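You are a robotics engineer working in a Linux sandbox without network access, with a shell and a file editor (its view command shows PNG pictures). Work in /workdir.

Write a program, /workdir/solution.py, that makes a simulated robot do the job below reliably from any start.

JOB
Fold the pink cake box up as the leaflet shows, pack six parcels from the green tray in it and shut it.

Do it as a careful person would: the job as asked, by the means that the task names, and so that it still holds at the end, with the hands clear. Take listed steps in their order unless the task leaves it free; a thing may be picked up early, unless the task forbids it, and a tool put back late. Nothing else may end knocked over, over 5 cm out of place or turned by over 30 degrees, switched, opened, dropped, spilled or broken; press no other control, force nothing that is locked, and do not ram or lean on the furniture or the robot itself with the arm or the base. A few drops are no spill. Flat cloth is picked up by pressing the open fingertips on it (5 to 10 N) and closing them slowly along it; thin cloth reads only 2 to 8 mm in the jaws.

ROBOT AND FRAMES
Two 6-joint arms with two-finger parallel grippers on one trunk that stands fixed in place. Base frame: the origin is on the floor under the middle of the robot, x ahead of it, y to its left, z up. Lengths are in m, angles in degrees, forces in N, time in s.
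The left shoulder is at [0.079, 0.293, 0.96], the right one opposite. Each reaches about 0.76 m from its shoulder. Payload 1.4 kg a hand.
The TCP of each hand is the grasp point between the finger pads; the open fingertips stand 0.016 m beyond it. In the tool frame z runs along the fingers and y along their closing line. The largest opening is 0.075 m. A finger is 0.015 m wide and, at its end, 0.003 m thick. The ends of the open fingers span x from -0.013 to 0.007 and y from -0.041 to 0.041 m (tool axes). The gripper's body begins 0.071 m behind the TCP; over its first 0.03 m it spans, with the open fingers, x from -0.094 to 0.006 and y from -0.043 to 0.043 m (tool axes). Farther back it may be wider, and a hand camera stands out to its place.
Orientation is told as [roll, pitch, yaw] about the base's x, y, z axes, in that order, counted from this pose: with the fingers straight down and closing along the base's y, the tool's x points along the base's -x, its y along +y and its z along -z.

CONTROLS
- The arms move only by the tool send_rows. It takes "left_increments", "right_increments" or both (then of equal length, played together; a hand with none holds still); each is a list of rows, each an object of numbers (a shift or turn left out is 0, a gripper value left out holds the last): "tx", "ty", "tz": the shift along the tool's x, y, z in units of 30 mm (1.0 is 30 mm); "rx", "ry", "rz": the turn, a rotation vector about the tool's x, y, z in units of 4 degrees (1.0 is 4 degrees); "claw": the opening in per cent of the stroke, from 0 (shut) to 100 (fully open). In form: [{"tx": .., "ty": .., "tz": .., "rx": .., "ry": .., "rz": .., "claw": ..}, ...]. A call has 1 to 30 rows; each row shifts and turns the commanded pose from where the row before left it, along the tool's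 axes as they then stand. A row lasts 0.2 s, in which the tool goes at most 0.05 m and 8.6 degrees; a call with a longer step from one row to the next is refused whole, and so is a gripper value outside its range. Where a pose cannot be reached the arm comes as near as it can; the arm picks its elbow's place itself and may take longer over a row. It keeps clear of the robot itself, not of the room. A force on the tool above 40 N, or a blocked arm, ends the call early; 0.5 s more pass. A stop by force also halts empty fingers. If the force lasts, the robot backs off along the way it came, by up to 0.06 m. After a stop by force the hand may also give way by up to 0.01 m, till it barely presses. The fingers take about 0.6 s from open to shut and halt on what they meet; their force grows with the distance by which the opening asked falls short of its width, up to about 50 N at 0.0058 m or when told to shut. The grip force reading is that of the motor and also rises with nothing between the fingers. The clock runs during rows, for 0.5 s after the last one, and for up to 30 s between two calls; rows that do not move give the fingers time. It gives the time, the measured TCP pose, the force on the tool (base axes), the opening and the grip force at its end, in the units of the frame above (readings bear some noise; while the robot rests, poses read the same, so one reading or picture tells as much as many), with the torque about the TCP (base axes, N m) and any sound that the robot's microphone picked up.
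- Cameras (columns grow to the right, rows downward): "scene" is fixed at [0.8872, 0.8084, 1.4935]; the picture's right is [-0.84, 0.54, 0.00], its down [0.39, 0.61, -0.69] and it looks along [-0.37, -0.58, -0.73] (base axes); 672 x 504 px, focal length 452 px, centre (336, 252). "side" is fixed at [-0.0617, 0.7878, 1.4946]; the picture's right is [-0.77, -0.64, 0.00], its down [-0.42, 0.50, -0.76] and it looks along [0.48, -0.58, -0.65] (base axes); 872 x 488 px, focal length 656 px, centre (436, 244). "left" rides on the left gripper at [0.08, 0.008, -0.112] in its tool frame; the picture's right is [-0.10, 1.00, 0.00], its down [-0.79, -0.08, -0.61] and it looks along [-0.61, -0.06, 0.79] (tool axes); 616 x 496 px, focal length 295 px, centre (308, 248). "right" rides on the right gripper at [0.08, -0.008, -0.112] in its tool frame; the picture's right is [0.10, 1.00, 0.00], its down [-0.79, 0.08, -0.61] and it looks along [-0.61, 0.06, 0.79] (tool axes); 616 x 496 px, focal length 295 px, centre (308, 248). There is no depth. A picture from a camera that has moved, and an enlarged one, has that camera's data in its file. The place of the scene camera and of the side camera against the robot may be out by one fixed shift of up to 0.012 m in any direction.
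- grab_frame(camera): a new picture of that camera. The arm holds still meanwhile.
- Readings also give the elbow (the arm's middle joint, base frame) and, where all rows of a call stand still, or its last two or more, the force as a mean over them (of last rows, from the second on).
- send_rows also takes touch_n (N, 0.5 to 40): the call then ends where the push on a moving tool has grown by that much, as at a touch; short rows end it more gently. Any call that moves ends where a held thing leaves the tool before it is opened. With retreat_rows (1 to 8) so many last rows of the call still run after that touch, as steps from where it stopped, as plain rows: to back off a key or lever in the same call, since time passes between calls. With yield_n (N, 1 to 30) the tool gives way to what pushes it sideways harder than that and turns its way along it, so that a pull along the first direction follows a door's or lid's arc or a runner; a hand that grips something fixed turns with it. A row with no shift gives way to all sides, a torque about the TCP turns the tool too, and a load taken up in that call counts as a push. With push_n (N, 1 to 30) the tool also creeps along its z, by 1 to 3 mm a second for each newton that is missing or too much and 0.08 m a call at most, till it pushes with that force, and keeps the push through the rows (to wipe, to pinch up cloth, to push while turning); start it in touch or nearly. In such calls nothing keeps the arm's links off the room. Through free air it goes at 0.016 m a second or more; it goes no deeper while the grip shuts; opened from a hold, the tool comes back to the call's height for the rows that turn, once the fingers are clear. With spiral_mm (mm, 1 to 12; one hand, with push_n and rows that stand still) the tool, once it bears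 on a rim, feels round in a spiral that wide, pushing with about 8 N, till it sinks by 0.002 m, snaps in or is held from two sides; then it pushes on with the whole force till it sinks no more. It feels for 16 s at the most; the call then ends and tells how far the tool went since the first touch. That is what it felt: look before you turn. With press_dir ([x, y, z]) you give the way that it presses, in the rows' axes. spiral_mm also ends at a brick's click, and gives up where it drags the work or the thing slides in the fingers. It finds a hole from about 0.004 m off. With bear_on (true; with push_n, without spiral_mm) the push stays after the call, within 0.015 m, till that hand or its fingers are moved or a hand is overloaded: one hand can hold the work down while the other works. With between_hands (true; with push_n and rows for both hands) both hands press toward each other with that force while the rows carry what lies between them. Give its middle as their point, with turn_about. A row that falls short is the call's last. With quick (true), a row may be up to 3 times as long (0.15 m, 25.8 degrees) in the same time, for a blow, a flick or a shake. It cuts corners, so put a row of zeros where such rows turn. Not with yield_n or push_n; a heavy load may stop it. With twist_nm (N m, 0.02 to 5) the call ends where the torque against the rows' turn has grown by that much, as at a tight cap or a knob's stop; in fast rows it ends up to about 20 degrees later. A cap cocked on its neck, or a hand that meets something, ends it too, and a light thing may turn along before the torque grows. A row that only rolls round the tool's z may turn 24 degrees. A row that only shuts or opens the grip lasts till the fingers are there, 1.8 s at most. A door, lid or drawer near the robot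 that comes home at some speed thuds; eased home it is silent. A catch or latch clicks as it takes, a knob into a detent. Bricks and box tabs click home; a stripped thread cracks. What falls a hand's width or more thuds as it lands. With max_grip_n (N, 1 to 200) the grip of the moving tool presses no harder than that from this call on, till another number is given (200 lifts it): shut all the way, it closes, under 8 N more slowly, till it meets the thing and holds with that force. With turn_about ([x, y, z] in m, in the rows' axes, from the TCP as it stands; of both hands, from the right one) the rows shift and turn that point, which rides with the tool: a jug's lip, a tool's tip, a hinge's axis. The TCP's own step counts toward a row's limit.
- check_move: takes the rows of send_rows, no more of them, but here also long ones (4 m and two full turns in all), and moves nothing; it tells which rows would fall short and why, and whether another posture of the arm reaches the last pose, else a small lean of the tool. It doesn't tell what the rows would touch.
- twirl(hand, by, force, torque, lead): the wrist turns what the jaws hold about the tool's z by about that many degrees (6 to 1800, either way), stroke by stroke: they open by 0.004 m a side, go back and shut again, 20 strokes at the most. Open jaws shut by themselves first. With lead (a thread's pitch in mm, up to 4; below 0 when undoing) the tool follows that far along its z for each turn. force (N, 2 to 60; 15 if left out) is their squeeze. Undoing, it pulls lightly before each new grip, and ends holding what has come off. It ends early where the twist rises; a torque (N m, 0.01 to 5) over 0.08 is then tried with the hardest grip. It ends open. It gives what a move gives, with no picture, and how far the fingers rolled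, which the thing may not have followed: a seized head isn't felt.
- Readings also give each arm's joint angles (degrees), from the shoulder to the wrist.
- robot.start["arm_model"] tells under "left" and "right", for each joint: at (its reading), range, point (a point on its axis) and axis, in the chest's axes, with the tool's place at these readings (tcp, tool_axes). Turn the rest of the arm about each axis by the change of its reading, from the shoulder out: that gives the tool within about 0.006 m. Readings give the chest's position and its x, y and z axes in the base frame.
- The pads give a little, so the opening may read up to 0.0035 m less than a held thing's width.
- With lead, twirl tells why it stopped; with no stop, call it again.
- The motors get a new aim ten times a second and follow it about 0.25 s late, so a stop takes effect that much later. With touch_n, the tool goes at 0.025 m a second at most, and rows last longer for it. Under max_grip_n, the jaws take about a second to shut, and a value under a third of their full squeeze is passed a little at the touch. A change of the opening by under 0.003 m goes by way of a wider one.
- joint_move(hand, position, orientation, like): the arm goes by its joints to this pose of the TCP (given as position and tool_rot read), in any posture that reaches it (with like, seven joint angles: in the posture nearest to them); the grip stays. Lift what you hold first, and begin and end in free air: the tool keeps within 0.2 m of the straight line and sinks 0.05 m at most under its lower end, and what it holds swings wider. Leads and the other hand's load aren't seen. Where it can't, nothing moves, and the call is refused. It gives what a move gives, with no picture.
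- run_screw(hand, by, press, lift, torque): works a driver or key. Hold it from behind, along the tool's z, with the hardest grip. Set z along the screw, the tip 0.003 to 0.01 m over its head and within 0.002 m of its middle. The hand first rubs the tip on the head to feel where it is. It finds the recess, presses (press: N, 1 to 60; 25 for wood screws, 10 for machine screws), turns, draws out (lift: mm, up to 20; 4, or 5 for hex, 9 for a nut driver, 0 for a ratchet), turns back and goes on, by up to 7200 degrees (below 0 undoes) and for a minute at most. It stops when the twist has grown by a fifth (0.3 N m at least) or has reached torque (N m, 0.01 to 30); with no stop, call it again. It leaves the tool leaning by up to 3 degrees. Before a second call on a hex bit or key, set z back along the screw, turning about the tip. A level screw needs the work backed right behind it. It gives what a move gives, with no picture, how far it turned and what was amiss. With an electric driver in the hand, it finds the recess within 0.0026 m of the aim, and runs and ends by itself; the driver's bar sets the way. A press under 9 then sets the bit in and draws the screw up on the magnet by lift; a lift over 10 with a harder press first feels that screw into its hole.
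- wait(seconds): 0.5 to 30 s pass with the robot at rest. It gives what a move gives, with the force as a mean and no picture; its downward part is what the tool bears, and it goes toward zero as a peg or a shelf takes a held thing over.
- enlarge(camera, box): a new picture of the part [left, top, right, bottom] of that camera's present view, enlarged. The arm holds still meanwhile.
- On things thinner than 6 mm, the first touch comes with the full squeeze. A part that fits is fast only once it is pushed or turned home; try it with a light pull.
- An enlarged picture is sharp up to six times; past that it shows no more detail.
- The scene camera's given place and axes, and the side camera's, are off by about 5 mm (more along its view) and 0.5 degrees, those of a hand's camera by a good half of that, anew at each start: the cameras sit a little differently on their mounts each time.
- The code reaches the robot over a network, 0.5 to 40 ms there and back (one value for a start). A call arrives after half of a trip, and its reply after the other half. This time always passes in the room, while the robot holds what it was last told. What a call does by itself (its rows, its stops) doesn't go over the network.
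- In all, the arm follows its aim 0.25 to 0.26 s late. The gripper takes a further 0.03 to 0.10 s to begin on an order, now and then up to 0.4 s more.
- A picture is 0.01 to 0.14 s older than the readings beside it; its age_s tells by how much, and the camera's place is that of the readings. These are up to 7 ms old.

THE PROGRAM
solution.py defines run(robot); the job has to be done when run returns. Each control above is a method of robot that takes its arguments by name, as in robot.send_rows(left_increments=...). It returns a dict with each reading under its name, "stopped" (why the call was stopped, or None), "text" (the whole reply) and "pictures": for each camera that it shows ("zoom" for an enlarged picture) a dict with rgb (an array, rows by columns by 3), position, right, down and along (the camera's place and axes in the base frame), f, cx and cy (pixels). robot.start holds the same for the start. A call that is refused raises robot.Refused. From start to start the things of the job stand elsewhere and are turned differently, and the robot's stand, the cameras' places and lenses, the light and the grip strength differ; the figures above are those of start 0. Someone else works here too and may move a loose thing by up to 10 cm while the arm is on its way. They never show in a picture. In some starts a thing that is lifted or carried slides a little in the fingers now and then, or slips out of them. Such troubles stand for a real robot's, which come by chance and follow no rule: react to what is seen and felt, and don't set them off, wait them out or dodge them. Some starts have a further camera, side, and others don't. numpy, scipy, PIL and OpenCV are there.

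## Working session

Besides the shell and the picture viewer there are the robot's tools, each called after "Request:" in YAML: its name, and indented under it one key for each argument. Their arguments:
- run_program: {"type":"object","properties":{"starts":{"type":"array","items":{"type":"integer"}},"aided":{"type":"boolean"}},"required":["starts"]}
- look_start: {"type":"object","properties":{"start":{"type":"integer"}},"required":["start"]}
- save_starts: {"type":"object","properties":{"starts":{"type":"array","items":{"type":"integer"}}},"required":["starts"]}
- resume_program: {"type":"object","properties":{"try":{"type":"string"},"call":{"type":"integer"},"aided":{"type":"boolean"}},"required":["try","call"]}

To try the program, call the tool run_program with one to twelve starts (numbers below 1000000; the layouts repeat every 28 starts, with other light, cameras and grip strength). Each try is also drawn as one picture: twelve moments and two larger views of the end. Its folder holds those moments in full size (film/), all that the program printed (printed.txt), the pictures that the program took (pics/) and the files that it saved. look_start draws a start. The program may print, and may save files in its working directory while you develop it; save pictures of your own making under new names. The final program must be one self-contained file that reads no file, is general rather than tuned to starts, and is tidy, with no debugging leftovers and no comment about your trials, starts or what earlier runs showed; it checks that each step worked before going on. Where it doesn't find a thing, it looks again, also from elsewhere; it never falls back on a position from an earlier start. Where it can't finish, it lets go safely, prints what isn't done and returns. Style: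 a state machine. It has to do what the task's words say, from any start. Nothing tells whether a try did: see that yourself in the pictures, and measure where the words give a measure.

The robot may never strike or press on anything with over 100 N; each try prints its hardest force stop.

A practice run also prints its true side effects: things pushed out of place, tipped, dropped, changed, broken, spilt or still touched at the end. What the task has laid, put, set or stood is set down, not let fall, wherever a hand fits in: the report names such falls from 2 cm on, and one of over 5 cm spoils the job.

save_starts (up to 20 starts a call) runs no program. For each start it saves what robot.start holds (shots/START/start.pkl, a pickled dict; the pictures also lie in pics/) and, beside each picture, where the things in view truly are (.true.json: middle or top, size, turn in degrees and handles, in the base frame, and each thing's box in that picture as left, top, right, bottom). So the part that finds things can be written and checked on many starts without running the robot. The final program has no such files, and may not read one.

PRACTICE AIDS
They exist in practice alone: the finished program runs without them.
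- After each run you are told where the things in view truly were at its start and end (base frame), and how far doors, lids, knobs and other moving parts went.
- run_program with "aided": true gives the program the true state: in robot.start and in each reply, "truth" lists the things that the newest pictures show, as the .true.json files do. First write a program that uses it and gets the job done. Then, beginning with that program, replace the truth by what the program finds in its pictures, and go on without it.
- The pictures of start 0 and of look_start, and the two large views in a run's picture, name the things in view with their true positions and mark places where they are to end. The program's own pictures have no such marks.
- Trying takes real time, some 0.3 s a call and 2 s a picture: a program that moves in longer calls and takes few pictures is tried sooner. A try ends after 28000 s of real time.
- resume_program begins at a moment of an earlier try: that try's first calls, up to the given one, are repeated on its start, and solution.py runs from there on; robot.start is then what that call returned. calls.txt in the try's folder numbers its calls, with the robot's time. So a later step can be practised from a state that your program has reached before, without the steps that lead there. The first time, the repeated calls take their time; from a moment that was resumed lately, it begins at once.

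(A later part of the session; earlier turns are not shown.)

```bash
cd /workdir; grep -n "STATE\|!!\|OUT OF\|STOP\|END" runs/075_start91/log.txt | head -80; cat dev/v.py
```

```text
1:0 STATE survey t=0 [0 0 0] 
3:0 STATE calibrate t=0 [386 280  20] 
12:31 STATE near_side t=58 [388 284  20] 
23:79 STATE far_side t=148 [404 290  19] nea=86 nfe=-10 nbe=-10
27:97 STOP nip<raise_side<far_side stopped in row 21 (left hand): the force on the tool passed its limit 
31:113 STOP nip<raise_side<far_side stopped in row 1 (left hand): the force on the tool passed its limit a
38:141 STOP nip<raise_side<far_side stopped in row 8 (left hand): the force on the tool passed its limit a
45:172 STATE ears t=292 [405 309  -9] nea=85 far=89 ffe=-17 nbe=-10 fbe=-17
46:172 !! Trying to fold the ears in: the near front ear is out of reach
47:172 STATE recover t=292 [405 309  -9] nea=85 far=89 ffe=-17 nbe=-10 fbe=-17
49:175 STATE ears t=300 [405 308  -9] nea=85 far=89 nfe=-9 nbe=-10 fbe=-17
50:175 !! Trying to fold the ears in: the near front ear is out of reach
51:175 STATE recover t=300 [405 308  -9] nea=85 far=89 nfe=-9 nbe=-10 fbe=-17
53:178 STATE ears t=306 [405 308  -9] nea=85 far=89 nfe=-9 nbe=-10 fbe=-17
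56:188 !! Trying to fold the ears in: the near front ear is out of reach
57:188 STATE recover t=318 [403 308  -3] nea=86 far=88 nfe=-9 nbe=-10
59:191 STATE ears t=326 [403 309  -2] nea=86 far=88 nfe=-9 nbe=-10 fbe=-17
65:221 OUT OF REACH travel<pin<turn_ear<ears
69:225 OUT OF REACH pin<turn_ear<ears
71:236 OUT OF REACH unpin<turn_ear<ears
78:269 !! Trying to fold the ears in: the jaws have missed the near back ear
79:269 STATE recover t=478 [412 317 -14] nea=69 ffe=89 nbe=-8
82:278 STATE ears t=493 [411 316 -14] nea=69 far=89 nfe=89 ffe=89 nbe=-8 fbe=90
84:285 !! Trying to fold the ears in: the jaws have missed the near wall
85:285 STATE recover t=504 [412 317 -14] nea=37 nfe=89 ffe=89 nbe=-3 fbe=90
88:291 STATE ears t=512 [434 314 -12] nea=61 far=89 nfe=89 ffe=89 nbe=-7 fbe=90
90:298 !! Trying to fold the ears in: the jaws have missed the near wall
91:298 STATE recover t=523 [436 314 -12] nea=61 nfe=89 ffe=89 nbe=-7 fbe=90
94:304 STATE ears t=530 [434 315 -13] nea=61 far=89 nfe=89 ffe=89 nbe=-7 fbe=90
96:310 !! Trying to fold the ears in: the jaws have missed the near wall
97:310 STATE give_up t=538 [434 313 -13] nea=61 nfe=89 ffe=89 nbe=-7 fbe=90
98:310 !! Not done: fold the ears in, fold the front wall, lock the inner wall, fold the lid's flaps, fold the back wall, pack the parcels, shut the lid
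99:310 STATE leave t=538 [434 313 -13] nea=61 nfe=89 ffe=89 nbe=-7 fbe=90
100:313 END done t=544
"""v.py run n0 n1 [hinges,...] : per-call trace"""
import sys
exec(open('/workdir/dev/lib.py').read())
SHORT['tuck']='lid flap'
def opened(run):
    d=sorted(glob.glob(f'/workdir/runs/{run}*'))[0]; st,pics,log,L=pickle.load(open(d+'/log.pkl','rb')); st['pictures']=pics
    return d,st,log,L
def true_angles(truth): return {k:t['now'] for k,v in SHORT.items() for t in truth or [] if t['name'].endswith(v) and 'now' in t}
def true_box(truth): return next(([*t['centre'],t['yaw'],t['tilt']] for t in truth or [] if t['name']=='pink cake box'),None)
def ab(k): return ''.join(x[0] for x in k.split()) if ' ' in k else k[:3]
def at(run,n):
    """world and view as at the look of call n"""
    d,st,log,L=opened(run); l=[l for l in L if l['n']==n]; w=World(st); e=[e for e in log if e['n']==n][0]
    if l: w.state[:]=l[0]['state']; w.cover=l[0]['cover'].astype('f8'); w.loose={(h,) if isinstance(h,str) else h:(a.reshape(len(a),-1),b) for h,(a,b) in l[0]['loose'].items()}
    else: w.state[:]=e['state']
    r=[x for x in log if x['n']<=n and 'left_position' in x['reply']][-1]['reply']
    for a in w.arms.values(): a.read(r)
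    shots=[x['n'] for x in log if x['call'] in('grab_frame','enlarge')]; fs=sorted(glob.glob(d+'/pics/*.png'),key=lambda f:int(f.split('/')[-1].split('_')[0]))
    fs=[f for f in fs if not f.split('/')[-1].startswith('000')]; f=fs[shots.index(n)] if len(fs)==len(shots) else fs[-len(shots):][shots.index(n)]; p=json.load(open(f[:-4]+'.json')); p['rgb']=cv2.imread(f)[...,::-1].copy()
    for k in('position','right','down','along'): p[k]=np.array(p[k])
    return w,View(w,e['args']['camera'],p),e
if __name__=='__main__':
    d,st,log,L=opened(sys.argv[1]); w=World(st); H=sys.argv[4].split(',') if len(sys.argv)>4 else []; I=lambda v:' '.join('%.0f'%x for x in v)
    for e in log:
        if int(sys.argv[2])<=e['n']<=int(sys.argv[3]) and e['call'] in('send_rows','wait'):
            r=e['reply']; w.state[:]=e['state']; T=true_angles(r.get('truth')); B=true_box(r.get('truth'))
            fn=[x for x in e['where'] if x[0] not in('call','play','follow','run','line','rest','grip')][0]; s='%d %s'%(e['n'],fn[0][:9])
            hands=[h for h in w.arms if h+'_increments' in e['args']]
            if not hands and e['args'].get('seconds',0)<1: continue
            for h in hands or ['left']:
                a=w.arms[h]; a.read(r); p,R=a.pose
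                tips=[w.in_box(p+R@[0,k*a.opening/2,.016])*1e3+[0,0,1.5] for k in((1,-1) if a.opening>.002 else (0,))]
                s+=' %s%s [%s] F[%s] w%.1f/%.0f'%(h[0],e['args'].get(h+'_increments',''),'|'.join(map(I,tips)),I(a.force@w.box_axes),a.opening*1e3,r[h+'_finger_force'])
            if B: s+=' box[%s]'%I([*(w.in_box(B[:3])*1e3),B[3]-w.box_lie[2]])
            print(s,*['%s=%.0f'%(ab(k),v) for k,v in T.items() if ab(k) in H],(r['stopped'] or '')[11:17])
```

```bash
cd /workdir; cat src/7_folds.py | sed -n 1,330p
```

```text
# ---------------------------------------------------------------- folding a flap with one hand
WIDE = 0.074
PIN = 23
STEEP = 43
# For each flap that lies flat at first: its length, and the stretch of its hinge that has a straight edge.
FLAPS = {'near': (0.04905, -0.068, 0.068), 'far': (0.04905, -0.068, 0.068),
         'near wing': (0.041, 0.199, 0.263), 'far wing': (0.041, -0.263, -0.199),
         'tuck': (0.04, -0.06, 0.06), 'inner': (0.0457, -0.024, 0.024)}


def fold_for(rest):
    """How far a crease must be folded, and held, to spring back to this angle."""
    return (rest + 6.2) / 0.648


class Section:
    """The plane across a crease, in which a hand with its jaws across that crease works.

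    Points are (outward, up) from the hinge; with a tilt above 0 the fingers point outward. The hand may also be
    pitched along the hinge, and flipped. Its inner finger is the one on the parent panel's side.
    """

    def __init__(self, world, hinge, hand, offset, pitch, flip):
        self.world, self.hinge, self.hand, self.offset, self.pitch, self.flip = world, hinge, hand, offset, pitch, flip
        self.locate()

    def locate(self):
        parent, point, out, _ = PANELS[self.hinge]
        fold, shift = self.world.frames()[parent]
        self.out = unit((fold @ out) * [1, 1, 0])
        self.along = cross(self.out, UP)
        self.origin = fold @ point + shift + self.offset * self.along
        self.origin[2] = TABLE + CARD / 2
        self.upright = about(self.out, self.pitch) @ np.column_stack([-self.flip * self.along, self.flip * self.out, -UP])
        self.corner = 0. if self.pitch == 0 else 0.005 if self.upright[2, 0] < 0 else -0.006

    def inner_tip(self, opening):
        return np.array([self.corner, -self.flip * opening / 2, FINGERTIP])

    def pose(self, point, tilt, opening):
        """The pose that puts the inner fingertip at this point."""
        tool = about(self.along, tilt) @ self.upright
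        return self.origin + point[0] * self.out + point[1] * UP - tool @ self.inner_tip(opening), tool

    def press(self, force, opening, outer_share=0., inward=0.1):
        return -force * (UP + inward * self.out), self.inner_tip((opening + CARD) * (1 - 2 * outer_share))


def foothold(inset, tilt):
    """Where the inner fingertip stands on the parent panel."""
    return np.array([-inset, CARD / 2 + 0.003 * max(0, ray(tilt)[1])])


def nip_span(length, angle, tilt, inset):
    """The opening at which the outer finger bears on the flap, and how far up that finger the flap's edge lies."""
    foot, outside = foothold(inset, tilt), ray(angle - 90)
    edge = length * ray(angle) + CARD / 2 * outside - foot
    opening = edge @ ray(tilt) if angle < 90 + tilt else (CARD / 2 - foot @ outside) / (ray(tilt) @ outside)
    return opening, edge @ ray(tilt + 90)


def plan_nip(world, hinge, inset, wanted, narrowest=0.065):
    """The handiest section across the crease, and how far the hand can tilt in it."""
    _, first, last = FLAPS[hinge]
    tilts, options = np.r_[-4, np.linspace(1, wanted, 11)], []
    for offset, pitch, flip in product(np.linspace(first, last, 5), (0, 12, -12, 24, -24), (1, -1)):
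        section = Section(world, hinge, 'left', offset, pitch, flip)
        tcps, tools = map(np.array, zip(*(section.pose(foothold(inset, t), t, 0.065) for t in tilts)))
        joints, slack = world.arms['left'].reach(tcps, tools)
        closed = tcps + tools @ (section.inner_tip(0.065) - section.inner_tip(narrowest))
        slack = np.minimum(slack, world.arms['left'].reach(closed, tools)[1] + 3)
        free = (slack > np.interp(tilts, [20, 36], [5, 9])) & (np.abs(joints - joints[0]).max(1) < 2.5)
        if free[tilts < 25].all():
            free[1:] &= world.room_for('left', tcps[1:], tools[1:], 0.065, carried_by([hinge])) > 0
            count = int(np.cumprod(free).sum())
            if count and tilts[count - 1] > 22:
                worth = (tilts[count - 1] - 0.3 * abs(pitch) + 0.4 * min(slack[:count].min(), 20)
                         - 80 * abs(offset - (first + last) / 2))
                options.append((worth, section, tilts[count - 1]))
    if not options:
        raise Trouble(f'the {hinge} flap is out of reach')
    return max(options, key=lambda option: option[0])[1:]


def nip(mover, hinge, goal):
    """Pin the parent panel with one fingertip, and fold the flap farther with the other.

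    The edge of a low flap cannot slide on the finger, so the hand tilts about the pinning fingertip and carries it
    up; a steep flap is folded on by the jaws. From flat, it takes three nips or so.
    """
    world = mover.world
    length, start = FLAPS[hinge][0], max(world.angles[hinge], 0)
    flat, steep = start < 8, start > STEEP
    inset = min(0.9 * length, WIDE - (0.008 if steep else 0.005) - length * ray(start)[0])
    section, most = plan_nip(world, hinge, inset, *((36,) if flat else (40, 0.02) if steep else (min(52, goal - 82),)))
    hand, arm = section.hand, mover.arms[section.hand]
    span, depth = nip_span(length, start, 0, inset)
    lean, share = (-2.8, 0.2) if flat else (0., 0.)

    def carried(tilt):
        """The opening with the edge still as far up the finger as at first."""
        return inset * ray(tilt)[0] + np.sqrt(max(length ** 2 - (max(depth, 0) + inset * ray(tilt)[1]) ** 2, 0))

    def over(height, opening=WIDE):
        return section.pose(foothold(inset, 0) + [0, height], lean, opening)

    def follow(*rows, **options):
        mover.follow(hand, *rows, insist=True, **options)

    edge = length * ray(start)[1]
    mover.travel(hand, over(edge + 0.012), WIDE)
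    mover.confirm(hand)
    if abs(max(world.angles[hinge], 0) - start) > 6:
        return
    section.locate()
    world.loosen(hinge, 0, 36 if flat else 110)
    mover.settle(hand, over(edge + 0.008), 0.0012, 2)
    descent = [over(height) for height in np.linspace(edge + 0.008, 0.003, int(edge / 0.012) + 2)[1:]]
    follow(descent + [over(0)] * 3, None, [section.press(force, WIDE, share, 0) for force in [0] * (len(descent) + 1) + [5, 10]])
    if steep:
        tilts = np.linspace(0, most, int(most / 4.5) + 2)
        upright = nip_span(length, min(goal, 90), 0, inset)[0] - 0.001
        openings = np.linspace(WIDE, upright, 7)[1:]
        follow([over(0, held(openings, k)) for k in range(7)], openings, [section.press(16, opening) for opening in openings])
        angles = np.r_[np.linspace(90, 100, len(tilts)), np.linspace(100, goal, max(int((goal - 100) / 4), 0) + 2)[1:]]
        tilts = np.r_[tilts, [most] * (len(angles) - len(tilts))]
        spans = np.array([nip_span(length, min(angle, goal), tilt, inset)[0] for angle, tilt in zip(angles, tilts)])
        for part in np.array_split(np.arange(len(tilts)), 3):
            follow([section.pose(foothold(inset, tilts[k]), tilts[k], spans[k]) for k in part], spans[part] - 0.0015,
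                   [section.press(PIN, spans[k]) for k in part])
    else:
        follow([over(0, span - 0.001)] * 5, [span - 0.016],
               [section.press(force, span, share) for force in (13, 13, 13, 16, 19)], max_grip_n=9)
        tilts = np.r_[np.linspace(lean, 2, 8 if flat else 3), np.linspace(2, most, int(most / (2.6 if start < 20 else 4)) + 1)[1:]]
        spans = np.array([carried(tilt) for tilt in tilts]) + arm.opening - span
        squeezes = [13] if flat else [11 if start < 20 else 7, 7]
        for part, squeeze in zip(np.array_split(np.arange(len(tilts)), len(squeezes)), squeezes):
            least = max(spans[part[-1]] - 0.007, nip_span(length, goal, tilts[part[-1]], inset)[0] - 0.001)
            follow([section.pose(foothold(inset, tilts[k]), tilts[k], spans[k]) for k in part], [least],
                   [section.press(PIN, spans[k]) for k in part], max_grip_n=squeeze)
    if not flat:
        mover.rest(6 if goal > 130 and steep else 3)
    openings = np.r_[arm.opening, np.linspace(arm.opening, WIDE, int((WIDE - arm.opening) / 0.011) + 2)]
    tilts = np.linspace(most, 10, int(most / 8) + 2)[1:]
    follow([section.pose(foothold(inset, most), most, opening) for opening in openings]
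           + [section.pose(foothold(inset, t) + [0, 0.003 * k], t, WIDE) for k, t in enumerate(tilts)]
           + [section.pose([-inset, height], 10, WIDE) for height in (0.035, 0.065)],
           openings, [section.press(force, opening, 0, 0) for force, opening in
                      [*zip(np.linspace(12, 7, len(openings)), openings), (4, WIDE), (0, WIDE)]], max_grip_n=200)
    if arm.opening < 0.06 or arm.pose[0][2] < TABLE + 0.05:
        raise Trouble(f'the hand has not come free of the {hinge} flap')
    look_across(mover, section, (-0.14, -0.12, -0.1, -0.08) if flat else (-0.07, -0.05, -0.09) if steep else (-0.01, 0.01, -0.03))


def look_across(mover, section, places):
    """Look at a flap from the first of these places across its crease that the hand reaches."""
    for outward in places:
        if mover.arms[section.hand].reach(*section.pose([outward, 0.085], 10, 0))[1] > 4:
            mover.travel(section.hand, section.pose([outward, 0.085], 10, 0), 0.)
            break
    mover.look(section.hand)


def look_again(mover, hinge):
    """A flap that was left in mid-fold is looked at across its crease: from above, two leans of it look alike."""
    if (hinge,) in mover.world.loose:
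        section = plan_nip(mover.world, hinge, 0.03, 30)[0]
        mover.world.loosen(hinge, 0, 110)
        look_across(mover, section, (-0.09, -0.07, -0.05))


# ---------------------------------------------------------------- folding with both hands
def lowest_tip(tool):
    """The corner of the shut fingertips that comes down first."""
    return mm(*(np.clip(-tool[2, :2] * 12, -1, 1) * [5.5, 2.5]), 16)


def plan_pin(world, hand, spots, other):
    """The pose in which the shut fingers best hold the card down at one of these spots of the box."""
    away = unit(world.box_place - world.arms[hand].points[0])[:2]
    motions = []
    for spot in spots:
        point = np.r_[world.in_room(spot)[:2], TABLE + CARD]
        point[0] = max(point[0], world.table_edge + 0.025)
        motions += [(0.3 * cost, [point + 0.004 * UP - tool @ lowest_tip(tool)], [tool])
                    for cost, tool in stances(25 * away, (0, 14, 28), range(-180, 180, 20))]
    for berth in (0.03, 0.008):
        if motion := handiest(world, hand, motions, 0, 0.003, other=other, berth=berth):
            return motion[1][0] - 0.004 * UP, motion[2][0]
    return None


def pin(mover, hand, pose, force):
    mover.travel(hand, raised(pose, 0.02), 0.)
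    pose, = mover.confirm(hand, pose)
    mover.pins[hand] = pose, force
    mover.follow(hand, [raised(pose, height) for height in (0.013, 0.007, 0.002)] + [pose] * 3, None,
                 [(-part * force * UP, lowest_tip(pose[1])) for part in (0, 0, 0, 0.2, 0.6, 1)])
    return pose


def unpin(mover, hand, rise=0.04):
    pose, force = mover.pins.pop(hand)
    mover.follow(hand, [pose] * 2 + [raised(pose, height) for height in (0.005, *np.arange(0.02, rise + 0.001, 0.02))], None,
                 [(-part * force * UP, lowest_tip(pose[1])) for part in (0.5, 0)])


def check_pinch(mover, panel):
    if not 0.0008 < mover.arms['left'].opening < 0.0042:
        raise Trouble(f'the jaws have missed the {panel}')


def ear_grip(world, ear, angle, flip, pitch, lead=0):
    """The pose in which the jaws hold the upper edge of an ear of an upright wall, or stand askew by a lead."""
    wall, hinge, out, outline = PANELS[ear]
    fold, shift = world.frames({wall: 91, ear: angle})[ear]
    along = unit((world.frames({wall: 91, ear: angle + lead})[ear][0] @ out) * [1, 1, 0])
    tool = about(cross(along, UP), pitch) @ np.column_stack([flip * along, flip * cross(along, UP), -UP])
    return fold @ (hinge + 0.045 * out + [0.127 * np.sign(outline[0, 0]), 0, 0]) + shift - tool @ TIP, tool


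def ear_limit(flip, pitch):
    """The angle of an ear at which the finger that holds it meets the wall."""
    reach = 0.038 - 0.017 * np.tan(np.radians(pitch + (41 if flip > 0 else 0)))
    return 175 - np.degrees(np.arctan2(0.0075, reach))


def plan_ear(world, ear):
    """The grip that turns an ear the farthest (flip, pitch, lead), the angle that it gets to, and the other hand's pin."""
    arm, start = world.arms['left'], world.angles[ear]
    spots = [mm(x, y, 0) for x, y in ((-62, -165), (0, -165), (62, -165), (-62, -115), (62, -115))]
    for most, flip in product((157, 150, 143, 136), (-1, 1) if ear.startswith('near') else (1, -1)):
        motions = []
        for pitch, lead in product((0, 10, -10, 20, -20), (0, 12, 24)):
            end = min(most, ear_limit(flip, pitch))
            poses = [ear_grip(world, ear, angle, flip, pitch) for angle in np.linspace(start + lead, end, 7)]
            tcps, tools = map(np.array, zip(ear_grip(world, ear, start, flip, pitch, lead), *poses))
            motions.append((0.3 * abs(pitch) + 0.5 * lead + most - end, tcps, tools, flip, pitch, lead, end))
        if motion := handiest(world, 'left', motions, 0.004, 0, ignore=[ear, PANELS[ear][0]], other=[]):
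            swept = [block for joints in arm.reach(*motion[1:3])[0] for block in arm.blocks(joints, 0.03)]
            if anchor := plan_pin(world, 'right', spots, swept):
                return *motion[3:], anchor
    raise Trouble(f'the {ear} is out of reach')


def turn_ear(mover, ear):
    """Pinch an ear and turn it about its crease, past the right angle and back; the other hand holds the box."""
    world = mover.world
    flip, pitch, lead, end, anchor = plan_ear(world, ear)
    mover.travel('left', raised(ear_grip(world, ear, world.angles[ear], flip, pitch, lead), 0.04), 0.032 + lead / 2000)
    pin(mover, 'right', anchor, 14)
    world.loosen(ear, *((-32, 20) if world.angles[ear] < 10 else world.angles[ear] + np.array([-16, 16])))
    mover.confirm('left')
    start, rest = world.angles[ear], min(89, 0.565 * (end - 13.5) + 10)
    first = ear_grip(world, ear, start, flip, pitch, lead)
    out, back = ([ear_grip(world, ear, angle, flip, pitch) for angle in np.linspace(a, b, int(abs(b - a) / 8) + 2)]
                 for a, b in ((start + lead, end), (end, rest)))
    world.loosen(ear, -30, 130)
    mover.settle('left', raised(first, 0.035), 0.002, 2)
    mover.follow('left', [raised(first, height) for height in (0.022, 0.01, 0, 0)])
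    mover.follow('left', [between(first, out[0], share) for share in (0.3, 0.6, 1, 1, 1, 1)], 0.)
    check_pinch(mover, ear)
    mover.follow('left', out + out[-1:] * 18 + back + back[-1:])
    mover.follow('left', back[-1:] * 3 + [raised(back[-1], height) for height in (0.01, 0.03, 0.05)], 0.024)
    unpin(mover, 'right')
    mover.park('right')
    if not mover.glance('left'):
        raise Trouble('the box is not where it was')
    world.expect(ear, world.angles[ear], 4)


# ---------------------------------------------------------------- the front wall
LATCHED = 90, 84, 96
# The angles of the front wall, its rim and the inner wall: as lifted, half rolled, rolled but loose, and fast.
FRONT_SHAPES = ([(front, 8, 10) for front in range(0, 55, 6)] + [(70, 65, 70), (80, 70, 85), LATCHED]
                + [(front, *roll) for front in range(14, 63, 8) for roll in ((22, 8), (40, 12), (55, 18), (45, 40), (52, 60))])


def lifting_steps():
    """The outer finger goes under the raised edge of the inner wall and carries the whole front up.

    Each step is the inner fingertip's place, the tilt, the opening, the force, and the share of the outer finger.
    """
    def step(tip, force=(0, 0)):
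        return tip - 0.045 * ray(-28), -28, 0.045, np.array(force, float), 1.

    steps = [step(mm(*tip)) for tip in ((116, 28), (110, 14), (107, 6), (106, 2.5), (106, 2))]
    steps += [step(mm(out, 2), (-push, 0)) for out, push in ((100, 1), (95, 2), (93, 3), (93, 3))]
    for angle in np.r_[3, 6, 10:95:6]:
        force = 2 * ray(angle + 90) - np.interp(angle, [30, 70], [3, 0]) * ray(angle)
        steps.append(step(np.interp(angle, [40, 90], [0.093, 0.084]) * ray(angle), force))
    return steps + steps[-1:] * 8 + [step(mm(*tip)) for tip in ((20, 86), (45, 80), (70, 75), (88, 82), (95, 100))]


def rolling_steps(tilt):
    """The inner finger pushes the front up and rolls the inner wall over, while the outer one backs the wall.

    It bears close to the rim, so that the rim folds ahead of the inner crease.
    """
    top, radius = np.array([0, 0.0491]), 0.027
    steps = [(np.array([out, up]), tilt, 0., np.zeros(2), 0.) for out, up in ((0.1, 0.085), (0.1, 0.055))]
    for angle in range(36, 90, 9):
        steps.append(((top[1] + radius) * ray(angle) + 0.0045 * ray(angle - 90), tilt, 0., 2.5 * ray(angle + 90), 0.))
    for angle in np.r_[90:187:8, 186, 186]:
        tip = top + radius * ray(angle) + np.interp(angle, [90, 180], [0.0045, CARD / 2]) * ray(angle - 90)
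        backing = np.interp(angle, [90, 114, 162, 186], [0.006, 0.02, 0.02, 0.008])
        force = np.array([np.interp(angle, [130, 186], [-4, -2]), 7 * ray(angle)[0]])
        steps.append((tip, tilt, (backing - tip[0]) / ray(tilt)[0], force, 0.))
    return steps


def propping_steps(tilt):
    """A front that has been rolled before needs only to be pushed upright."""
    steps = [(mm(75, up), tilt, 0., np.zeros(2), 0.) for up in (85, 50, 24)]
    return steps + [(0.04 * ray(angle) + 0.003 * ray(angle - 90), tilt, 0., 2 * ray(angle + 90), 0.) for angle in range(20, 91, 7)]


def combing_steps(tilt):
    """Astride the front wall, the inner finger takes the inner wall down and the jaws shut it against the wall."""
    steps = [(mm(-35, up), tilt, 0.056, np.array([-press / 4, -press]), 0.) for up, press in ((85, 0), (62, 0), (48, 0), (40, 2), (35, 4), (35, 4))]
    steps += [(mm(-37, 34), part * tilt, 0.062, np.array([0., -4]), 0.) for part in (0.73, 0.46, 0.23, 0)]
    return steps + [(mm(out, up), 0, (backing - out) / 1000, np.array([0., -press]), 0.) for out, up, backing, press in (
        (-35, 31, 20, 4), (-35, 29, 10, 4), (-34, 26, 3, 4), (-32, 22, 2, 3), (-27, 18, 2, 2), (-22, 16, 2, 0),
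        (-17, 16, 1.5, 0), (-12, 16.5, 0.5, 0), (-8, 17, -1, 0), (-8, 17, -3.5, 0), (-8, 17, -3.5, 0))]


def pressing_steps(tilt):
    """The shut fingers press the rim down, so that the tabs sink into their slots."""
```

```bash
cd /workdir; sed -n 44,100p runs/075_start91/log.txt | cut -c1-260; ls runs/075_start91 runs/075_start91/film
```

```text
172   see s look_across 0.93/288  d [0 0 0] e [ 6 -2 -1] far=90(89)
172 STATE ears t=292 [405 309  -9] nea=85 far=89 ffe=-17 nbe=-10 fbe=-17
172 !! Trying to fold the ears in: the near front ear is out of reach
172 STATE recover t=292 [405 309  -9] nea=85 far=89 ffe=-17 nbe=-10 fbe=-17
175   see l find_box 0.97/268  d [1 0 0] e [ 6 -3 -1]
175 STATE ears t=300 [405 308  -9] nea=85 far=89 nfe=-9 nbe=-10 fbe=-17
175 !! Trying to fold the ears in: the near front ear is out of reach
175 STATE recover t=300 [405 308  -9] nea=85 far=89 nfe=-9 nbe=-10 fbe=-17
178   see l find_box 0.97/267  d [ 0 -1  0] e [ 6 -3 -1]
178 STATE ears t=306 [405 308  -9] nea=85 far=89 nfe=-9 nbe=-10 fbe=-17
181   see l slide_box 0.97/146  d [-1  1  0] e [ 6 -3  0]
188   see l slide_box 0.95/157  d [ 4 -2  0] e [ 6 -4 -1]
188 !! Trying to fold the ears in: the near front ear is out of reach
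188 STATE recover t=318 [403 308  -3] nea=86 far=88 nfe=-9 nbe=-10
191   see l find_box 0.99/303  d [0 0 0] e [ 6 -3  0]
191 STATE ears t=326 [403 309  -2] nea=86 far=88 nfe=-9 nbe=-10 fbe=-17
194   see l slide_box 0.95/153  d [0 0 0] e [ 6 -3 -1]
201   see l slide_box 0.87/190  d [1 0 0] e [ 6 -4  0]
206   see r pin 0.85/313  d [0 1 0] e [ 6 -3  0]
209   see l turn_ear 0.99/105  d [0 0 0] e [ 6 -3  0] nfe=-9(-9)
219   see l turn_ear 0.99/255  d [ 0 -1  0] e [ 6 -4  0] nfe=90(89)
221 OUT OF REACH travel<pin<turn_ear<ears
221 REFUSED joint_move it found no way there; nothing moved
221 REFUSED joint_move it found no way there; nothing moved
224   see r pin 0.93/251  d [-1  0  0] e [ 5 -4  0]
225 OUT OF REACH pin<turn_ear<ears
228   see l turn_ear 0.96/183  d [2 0 0] e [ 7 -4 -1] ffe=-18(-17)
236 OUT OF REACH unpin<turn_ear<ears
240   see l turn_ear 0.92/168  d [ 3 -2  0] e [ 5 -5 -1] ffe=90(89)
244   see r pin 0.87/140  d [-1 -1  0] e [ 5 -6 -1]
247   see l turn_ear 0.96/160  d [2 3 0] e [ 6 -4  0] fbe=-17(-17)
258   see l turn_ear 0.87/159  d [2 1 0] e [ 5 -2  0] fbe=90(90)
262   see r pin 0.96/106  d [-1 -3  0] e [ 4 -5  0]
265   see l turn_ear 0.92/143  d [2 2 0] e [ 7 -3  0] nbe=10(-9)
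269 !! Trying to fold the ears in: the jaws have missed the near back ear
269 STATE recover t=478 [412 317 -14] nea=69 ffe=89 nbe=-8
277   see l find_box 0.86/341  d [-2  1  0] e [ 6 -2  0] nea=87(69) nbe=-20(-8)
278   see s find_box 0.73/413  d [ 0 -1  0] e [ 6 -4  0] nea=87(69) nbe=-10(-8)
278 STATE ears t=493 [411 316 -14] nea=69 far=89 nfe=89 ffe=89 nbe=-8 fbe=90
281   see l slide_box 0.67,0.67/175  d [1 0 0] e [ 7 -3  0] nea=87(69) nbe=-10(-8)
285 !! Trying to fold the ears in: the jaws have missed the near wall
285 STATE recover t=504 [412 317 -14] nea=37 nfe=89 ffe=89 nbe=-3 fbe=90
290   see l find_box 0.29,0.87/314  d [23 -2  1] e [ 5 -4 -1] nea=87(61) nbe=-10(-7)
291   see s find_box 0.73/419  d [0 0 0] e [ 5 -4  0] nea=87(61) nbe=-10(-7)
291 STATE ears t=512 [434 314 -12] nea=61 far=89 nfe=89 ffe=89 nbe=-7 fbe=90
294   see l slide_box 0.83,0.83/153  d [2 0 0] e [ 7 -4  0] nea=87(61) nbe=-10(-7)
298 !! Trying to fold the ears in: the jaws have missed the near wall
298 STATE recover t=523 [436 314 -12] nea=61 nfe=89 ffe=89 nbe=-7 fbe=90
303   see l find_box 0.73,0.73,0.73/271  d [-2  0  0] e [ 5 -3  0] nea=87(61) nbe=-10(-7)
304   see s find_box 0.73/396  d [0 0 0] e [ 5 -3 -1] nea=87(61) nbe=-11(-7)
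304 STATE ears t=530 [434 315 -13] nea=61 far=89 nfe=89 ffe=89 nbe=-7 fbe=90
307   see l slide_box 0.82,0.83/155  d [ 0 -1  0] e [ 5 -5 -1] nea=87(61) nbe=-11(-7)
310 !! Trying to fold the ears in: the jaws have missed the near wall
310 STATE give_up t=538 [434 313 -13] nea=61 nfe=89 ffe=89 nbe=-7 fbe=90
310 !! Not done: fold the ears in, fold the front wall, lock the inner wall, fold the lid's flaps, fold the back wall, pack the parcels, shut the lid
310 STATE leave t=538 [434 313 -13] nea=61 nfe=89 ffe=89 nbe=-7 fbe=90
313 END done t=544
runs/075_start91:
calls.txt
checks.pkl
film
film.png
log.pkl
log.txt
pics
printed.txt
solution.py

runs/075_start91/film:
00_0s.png
01_26s.png
02_51s.png
03_77s.png
04_103s.png
05_137s.png
06_175s.png
07_224s.png
08_284s.png
09_354s.png
10_438s.png
11_543s.png
```

View /workdir/runs/075_start91/film.png

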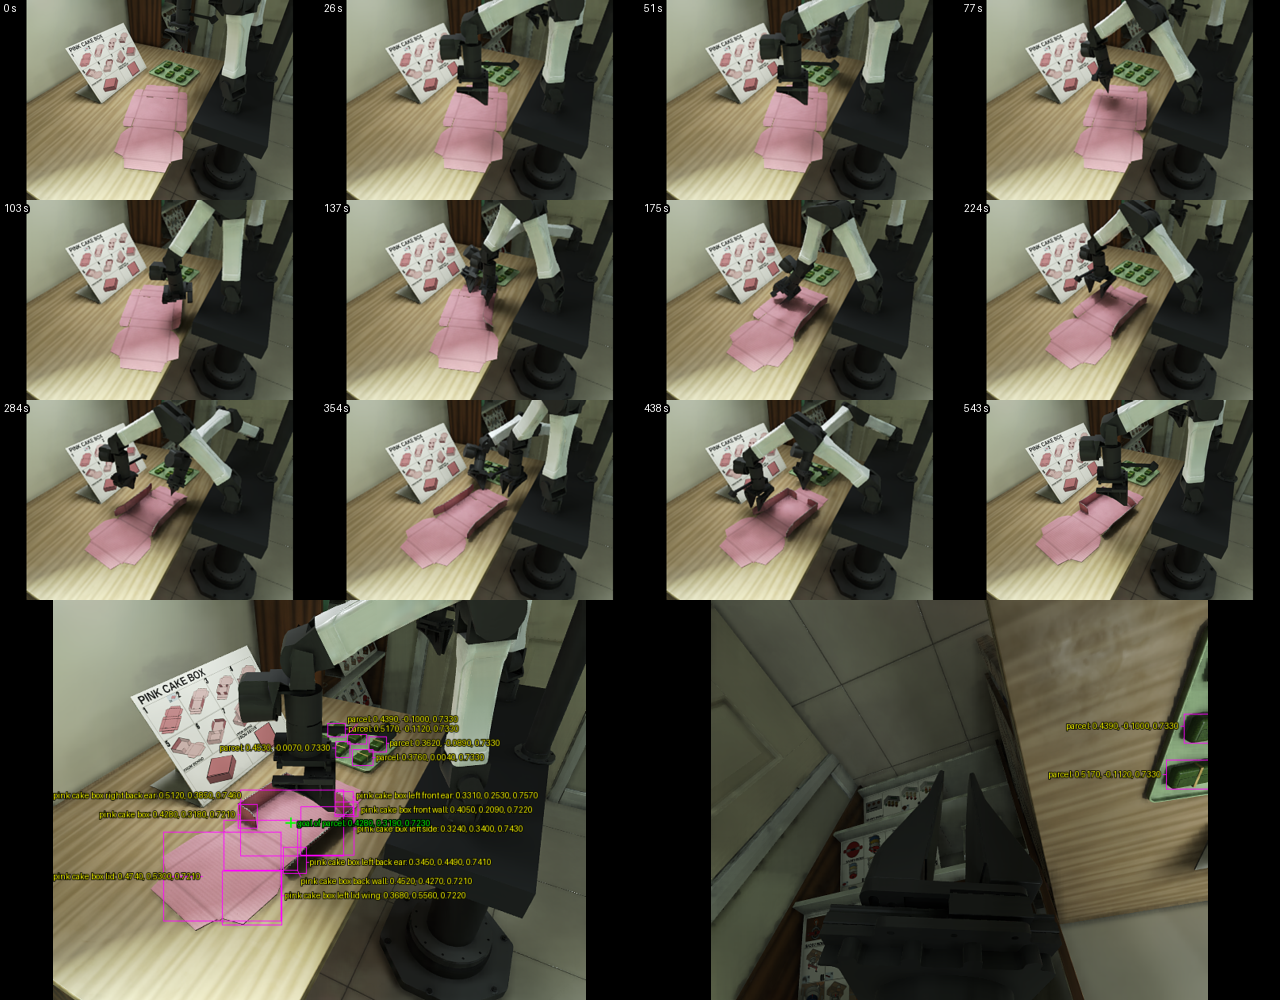

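```bash
cd /workdir; sed -n 330,587p src/7_folds.py | grep -n "def \|^[A-Z]" ; awk '/^def clear_of_tray/,/^def crease_wall|^def lift_front/' src/7_folds.py | head -130
```

```text
9:    def __init__(self, world, wall, hand, steps, offset, pitch, flip):
19:    def locate(self):
26:    def room(self, part=slice(None), other=()):
31:    def swept(self, part=slice(None, None, 3)):
35:    def begin(self, mover, look):
43:    def run(self, mover, *marks):
49:def strokes(world, hand, ways, offsets, pitches, wall='front'):
55:def creasing_steps(start, tilt, press):
57:    def step(angle, force):
70:def plan_crease(world, wall, press):
79:def crease_wall(mover, wall, press):
99:def floor_pin(world, stroke):
103:def plan_lift(world):
110:def plan_roll(world, steps):
123:def lift_front(mover):
136:def roll_front(mover, steps):
160:def press_rim(mover, comb):
177:def release_front(mover, section):
185:def tray_gap(world, lie):
194:def clear_of_tray(world, lie, gap):
200:def route(world, goal):
214:def drag_blank(mover, goal):
234:def slide_box(mover, goal):
def clear_of_tray(world, lie, gap):
    """This lie of the box, or one so far to the left of it as leaves this gap to the tray."""
    lies = [lie + [0, shift, 0] for shift in np.arange(0, 0.2, 0.005)]
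    return next((lie for lie in lies if tray_gap(world, lie) > gap), lies[-1])


def route(world, goal):
    """The lies through which the box goes to a goal without touching the tray."""
    start = world.box_lie
    least = min(tray_gap(world, start) - 0.003, 0.02)
    for detour in (0, 0.03, 0.06, 0.1):
        marks, lies = [start, start + [0, detour, 0], goal + [0, detour, 0], goal], [start]
        for a, b in zip(marks, marks[1:]):
            count = int(np.ceil(max(np.linalg.norm((b - a)[:2]) / 0.008, abs(b - a)[2] / 2)))
            lies += list(np.linspace(a, b, count + 1)[1:])
        if all(tray_gap(world, lie) > least for lie in lies[::2]):
            break
    return lies


def drag_blank(mover, goal):
    """Press on the flat blank and draw it along; it lags behind the fingertips, and cannot be turned so."""
    world, arm = mover.world, mover.arms['left']
    shifts = np.array([1.2 * (lie - world.box_lie) * [1, 1, 0] for lie in route(world, goal)])
    point = np.r_[world.in_room(mm(0, 20, 0))[:2], TABLE + CARD]
    motions = [(0.5 * cost, point + 0.004 * UP + shifts[[0, len(shifts) // 2, -1]] - tool @ lowest_tip(tool), [tool] * 3)
               for cost, tool in stances()]
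    motion = handiest(world, 'left', motions, 0, 0)
    if motion is None:
        raise Trouble('the blank is out of reach')
    tcp, tool = pin(mover, 'left', (motion[1][0] - 0.004 * UP, motion[2][0]), 6)
    start = arm.pose[0]
    mover.follow('left', [(tcp + shift, tool) for shift in shifts[1:]], None,
                 [(3 * unit(step) - 6 * UP, lowest_tip(tool)) for step in np.diff(shifts, axis=0)])
    world.move_box(start, 0.85 * (arm.pose[0] - start) * [1, 1, 0], 0)
    mover.pins.clear()
    mover.follow('left', [raised(arm.pose, height) for height in (0, 0, 0.01, 0.04, 0.08, 0.11, 0.11)])
    mover.look('left', 0.05)


def slide_box(mover, goal):
    """Pinch the near wall, and take the box by it to a lie."""
    world, arm, lies = mover.world, mover.arms['left'], route(mover.world, goal)
    motions = []
    for offset, pitch, flip in product((0, 0.035, -0.035), (0, 12, -12, 24, -24), (1, -1)):
        grip = Section(world, 'near', 'left', offset, pitch, flip).pose([-CARD / 2, 0.026], 0, CARD)
        poses = [carried_along(grip, lies[0], lies[k]) for k in (0, len(lies) // 2, -1)]
        motions.append((0.4 * abs(pitch) + 100 * abs(offset), *map(np.array, zip(*poses))))
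    motion = handiest(world, 'left', motions, CARD, 0, ignore=list(PANELS))
    if motion is None:
        raise Trouble('the near wall is out of reach')
    grip = motion[1][0], motion[2][0]
    mover.travel('left', raised(grip, 0.04), 0.026)
    grip, = mover.confirm('left', grip)
    lies = route(world, goal)
    mover.settle('left', raised(grip, 0.035), 0.002, 2)
    mover.follow('left', [raised(grip, height) for height in (0.022, 0.01, 0, 0)])
    mover.grip('left', 0.)
    check_pinch(mover, 'near wall')
    start = arm.pose
    mover.follow('left', [carried_along(raised(grip, 0.002), lies[0], lie) for lie in lies + lies[-1:] * 2])
    end = arm.pose
    world.move_box(start[0], (end[0] - start[0]) * [1, 1, 0], np.degrees(angle_about(UP, start[1][:, 1], end[1][:, 1])))
    mover.follow('left', [raised(end, height) for height in (0, 0, 0, 0.01, 0.03, 0.06, 0.08)], 0.024)
    mover.look('left')
```

```bash
cd /workdir; cat dev/pic.py; python3 dev/v.py 075_start91 259 270 nea,nbe,nfe; python3 dev/pic.py 075_91:265
```

```text
"""pic.py run:n ... -> /tmp/a.png with the model's edges before the fit"""
__name__='x'
exec(open('/workdir/dev/v.py').read())
ims=[]
for a in sys.argv[1:]:
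    r,n=a.split(':'); w,v,e=at(r.replace('_','_start'),int(n)); im=overlay(w,v); cv2.putText(im,a,(5,25),0,.8,(255,255,0),2); ims.append(im)
save('/tmp/a.png',grid(ims,3,(560,450)))
259 travel l16 [-119 120 69|-88 125 69] F[2 3 -1] w31.9/0 box[-5 1 0 -0] nea=86 nfe=89 nbe=-9 
260 travel r19 [68 -166 25] F[-4 -5 2] w0.0/37 box[-5 1 0 -0] nea=86 nbe=-9 
263 pin r6 [64 -169 -0] F[2 -1 16] w0.0/38 box[-6 4 0 0] nea=86 nbe=-9 
266 settle l4 [-99 131 70|-68 126 70] F[-2 -2 -0] w31.9/0 box[-8 1 0 -0] nea=86 nbe=-9 
267 settle l2 [-103 129 68|-71 123 68] F[2 1 -1] w31.9/0 box[-8 1 0 -0] nea=86 nbe=-9 
268 turn_ear l4 [-117 127 39|-85 121 37] F[-2 1 10] w32.2/2 box[-8 1 0 -0] nea=66 nbe=-10 
269 turn_ear l6 [-89 128 35] F[-2 1 3] w0.0/37 box[-7 2 0 -0] nea=69 nbe=-8 
270 let_go r4 [65 -156 10|64 -171 4] F[1 1 5] w15.8/0 box[-7 2 0 -0] nea=69 nbe=-8 
```

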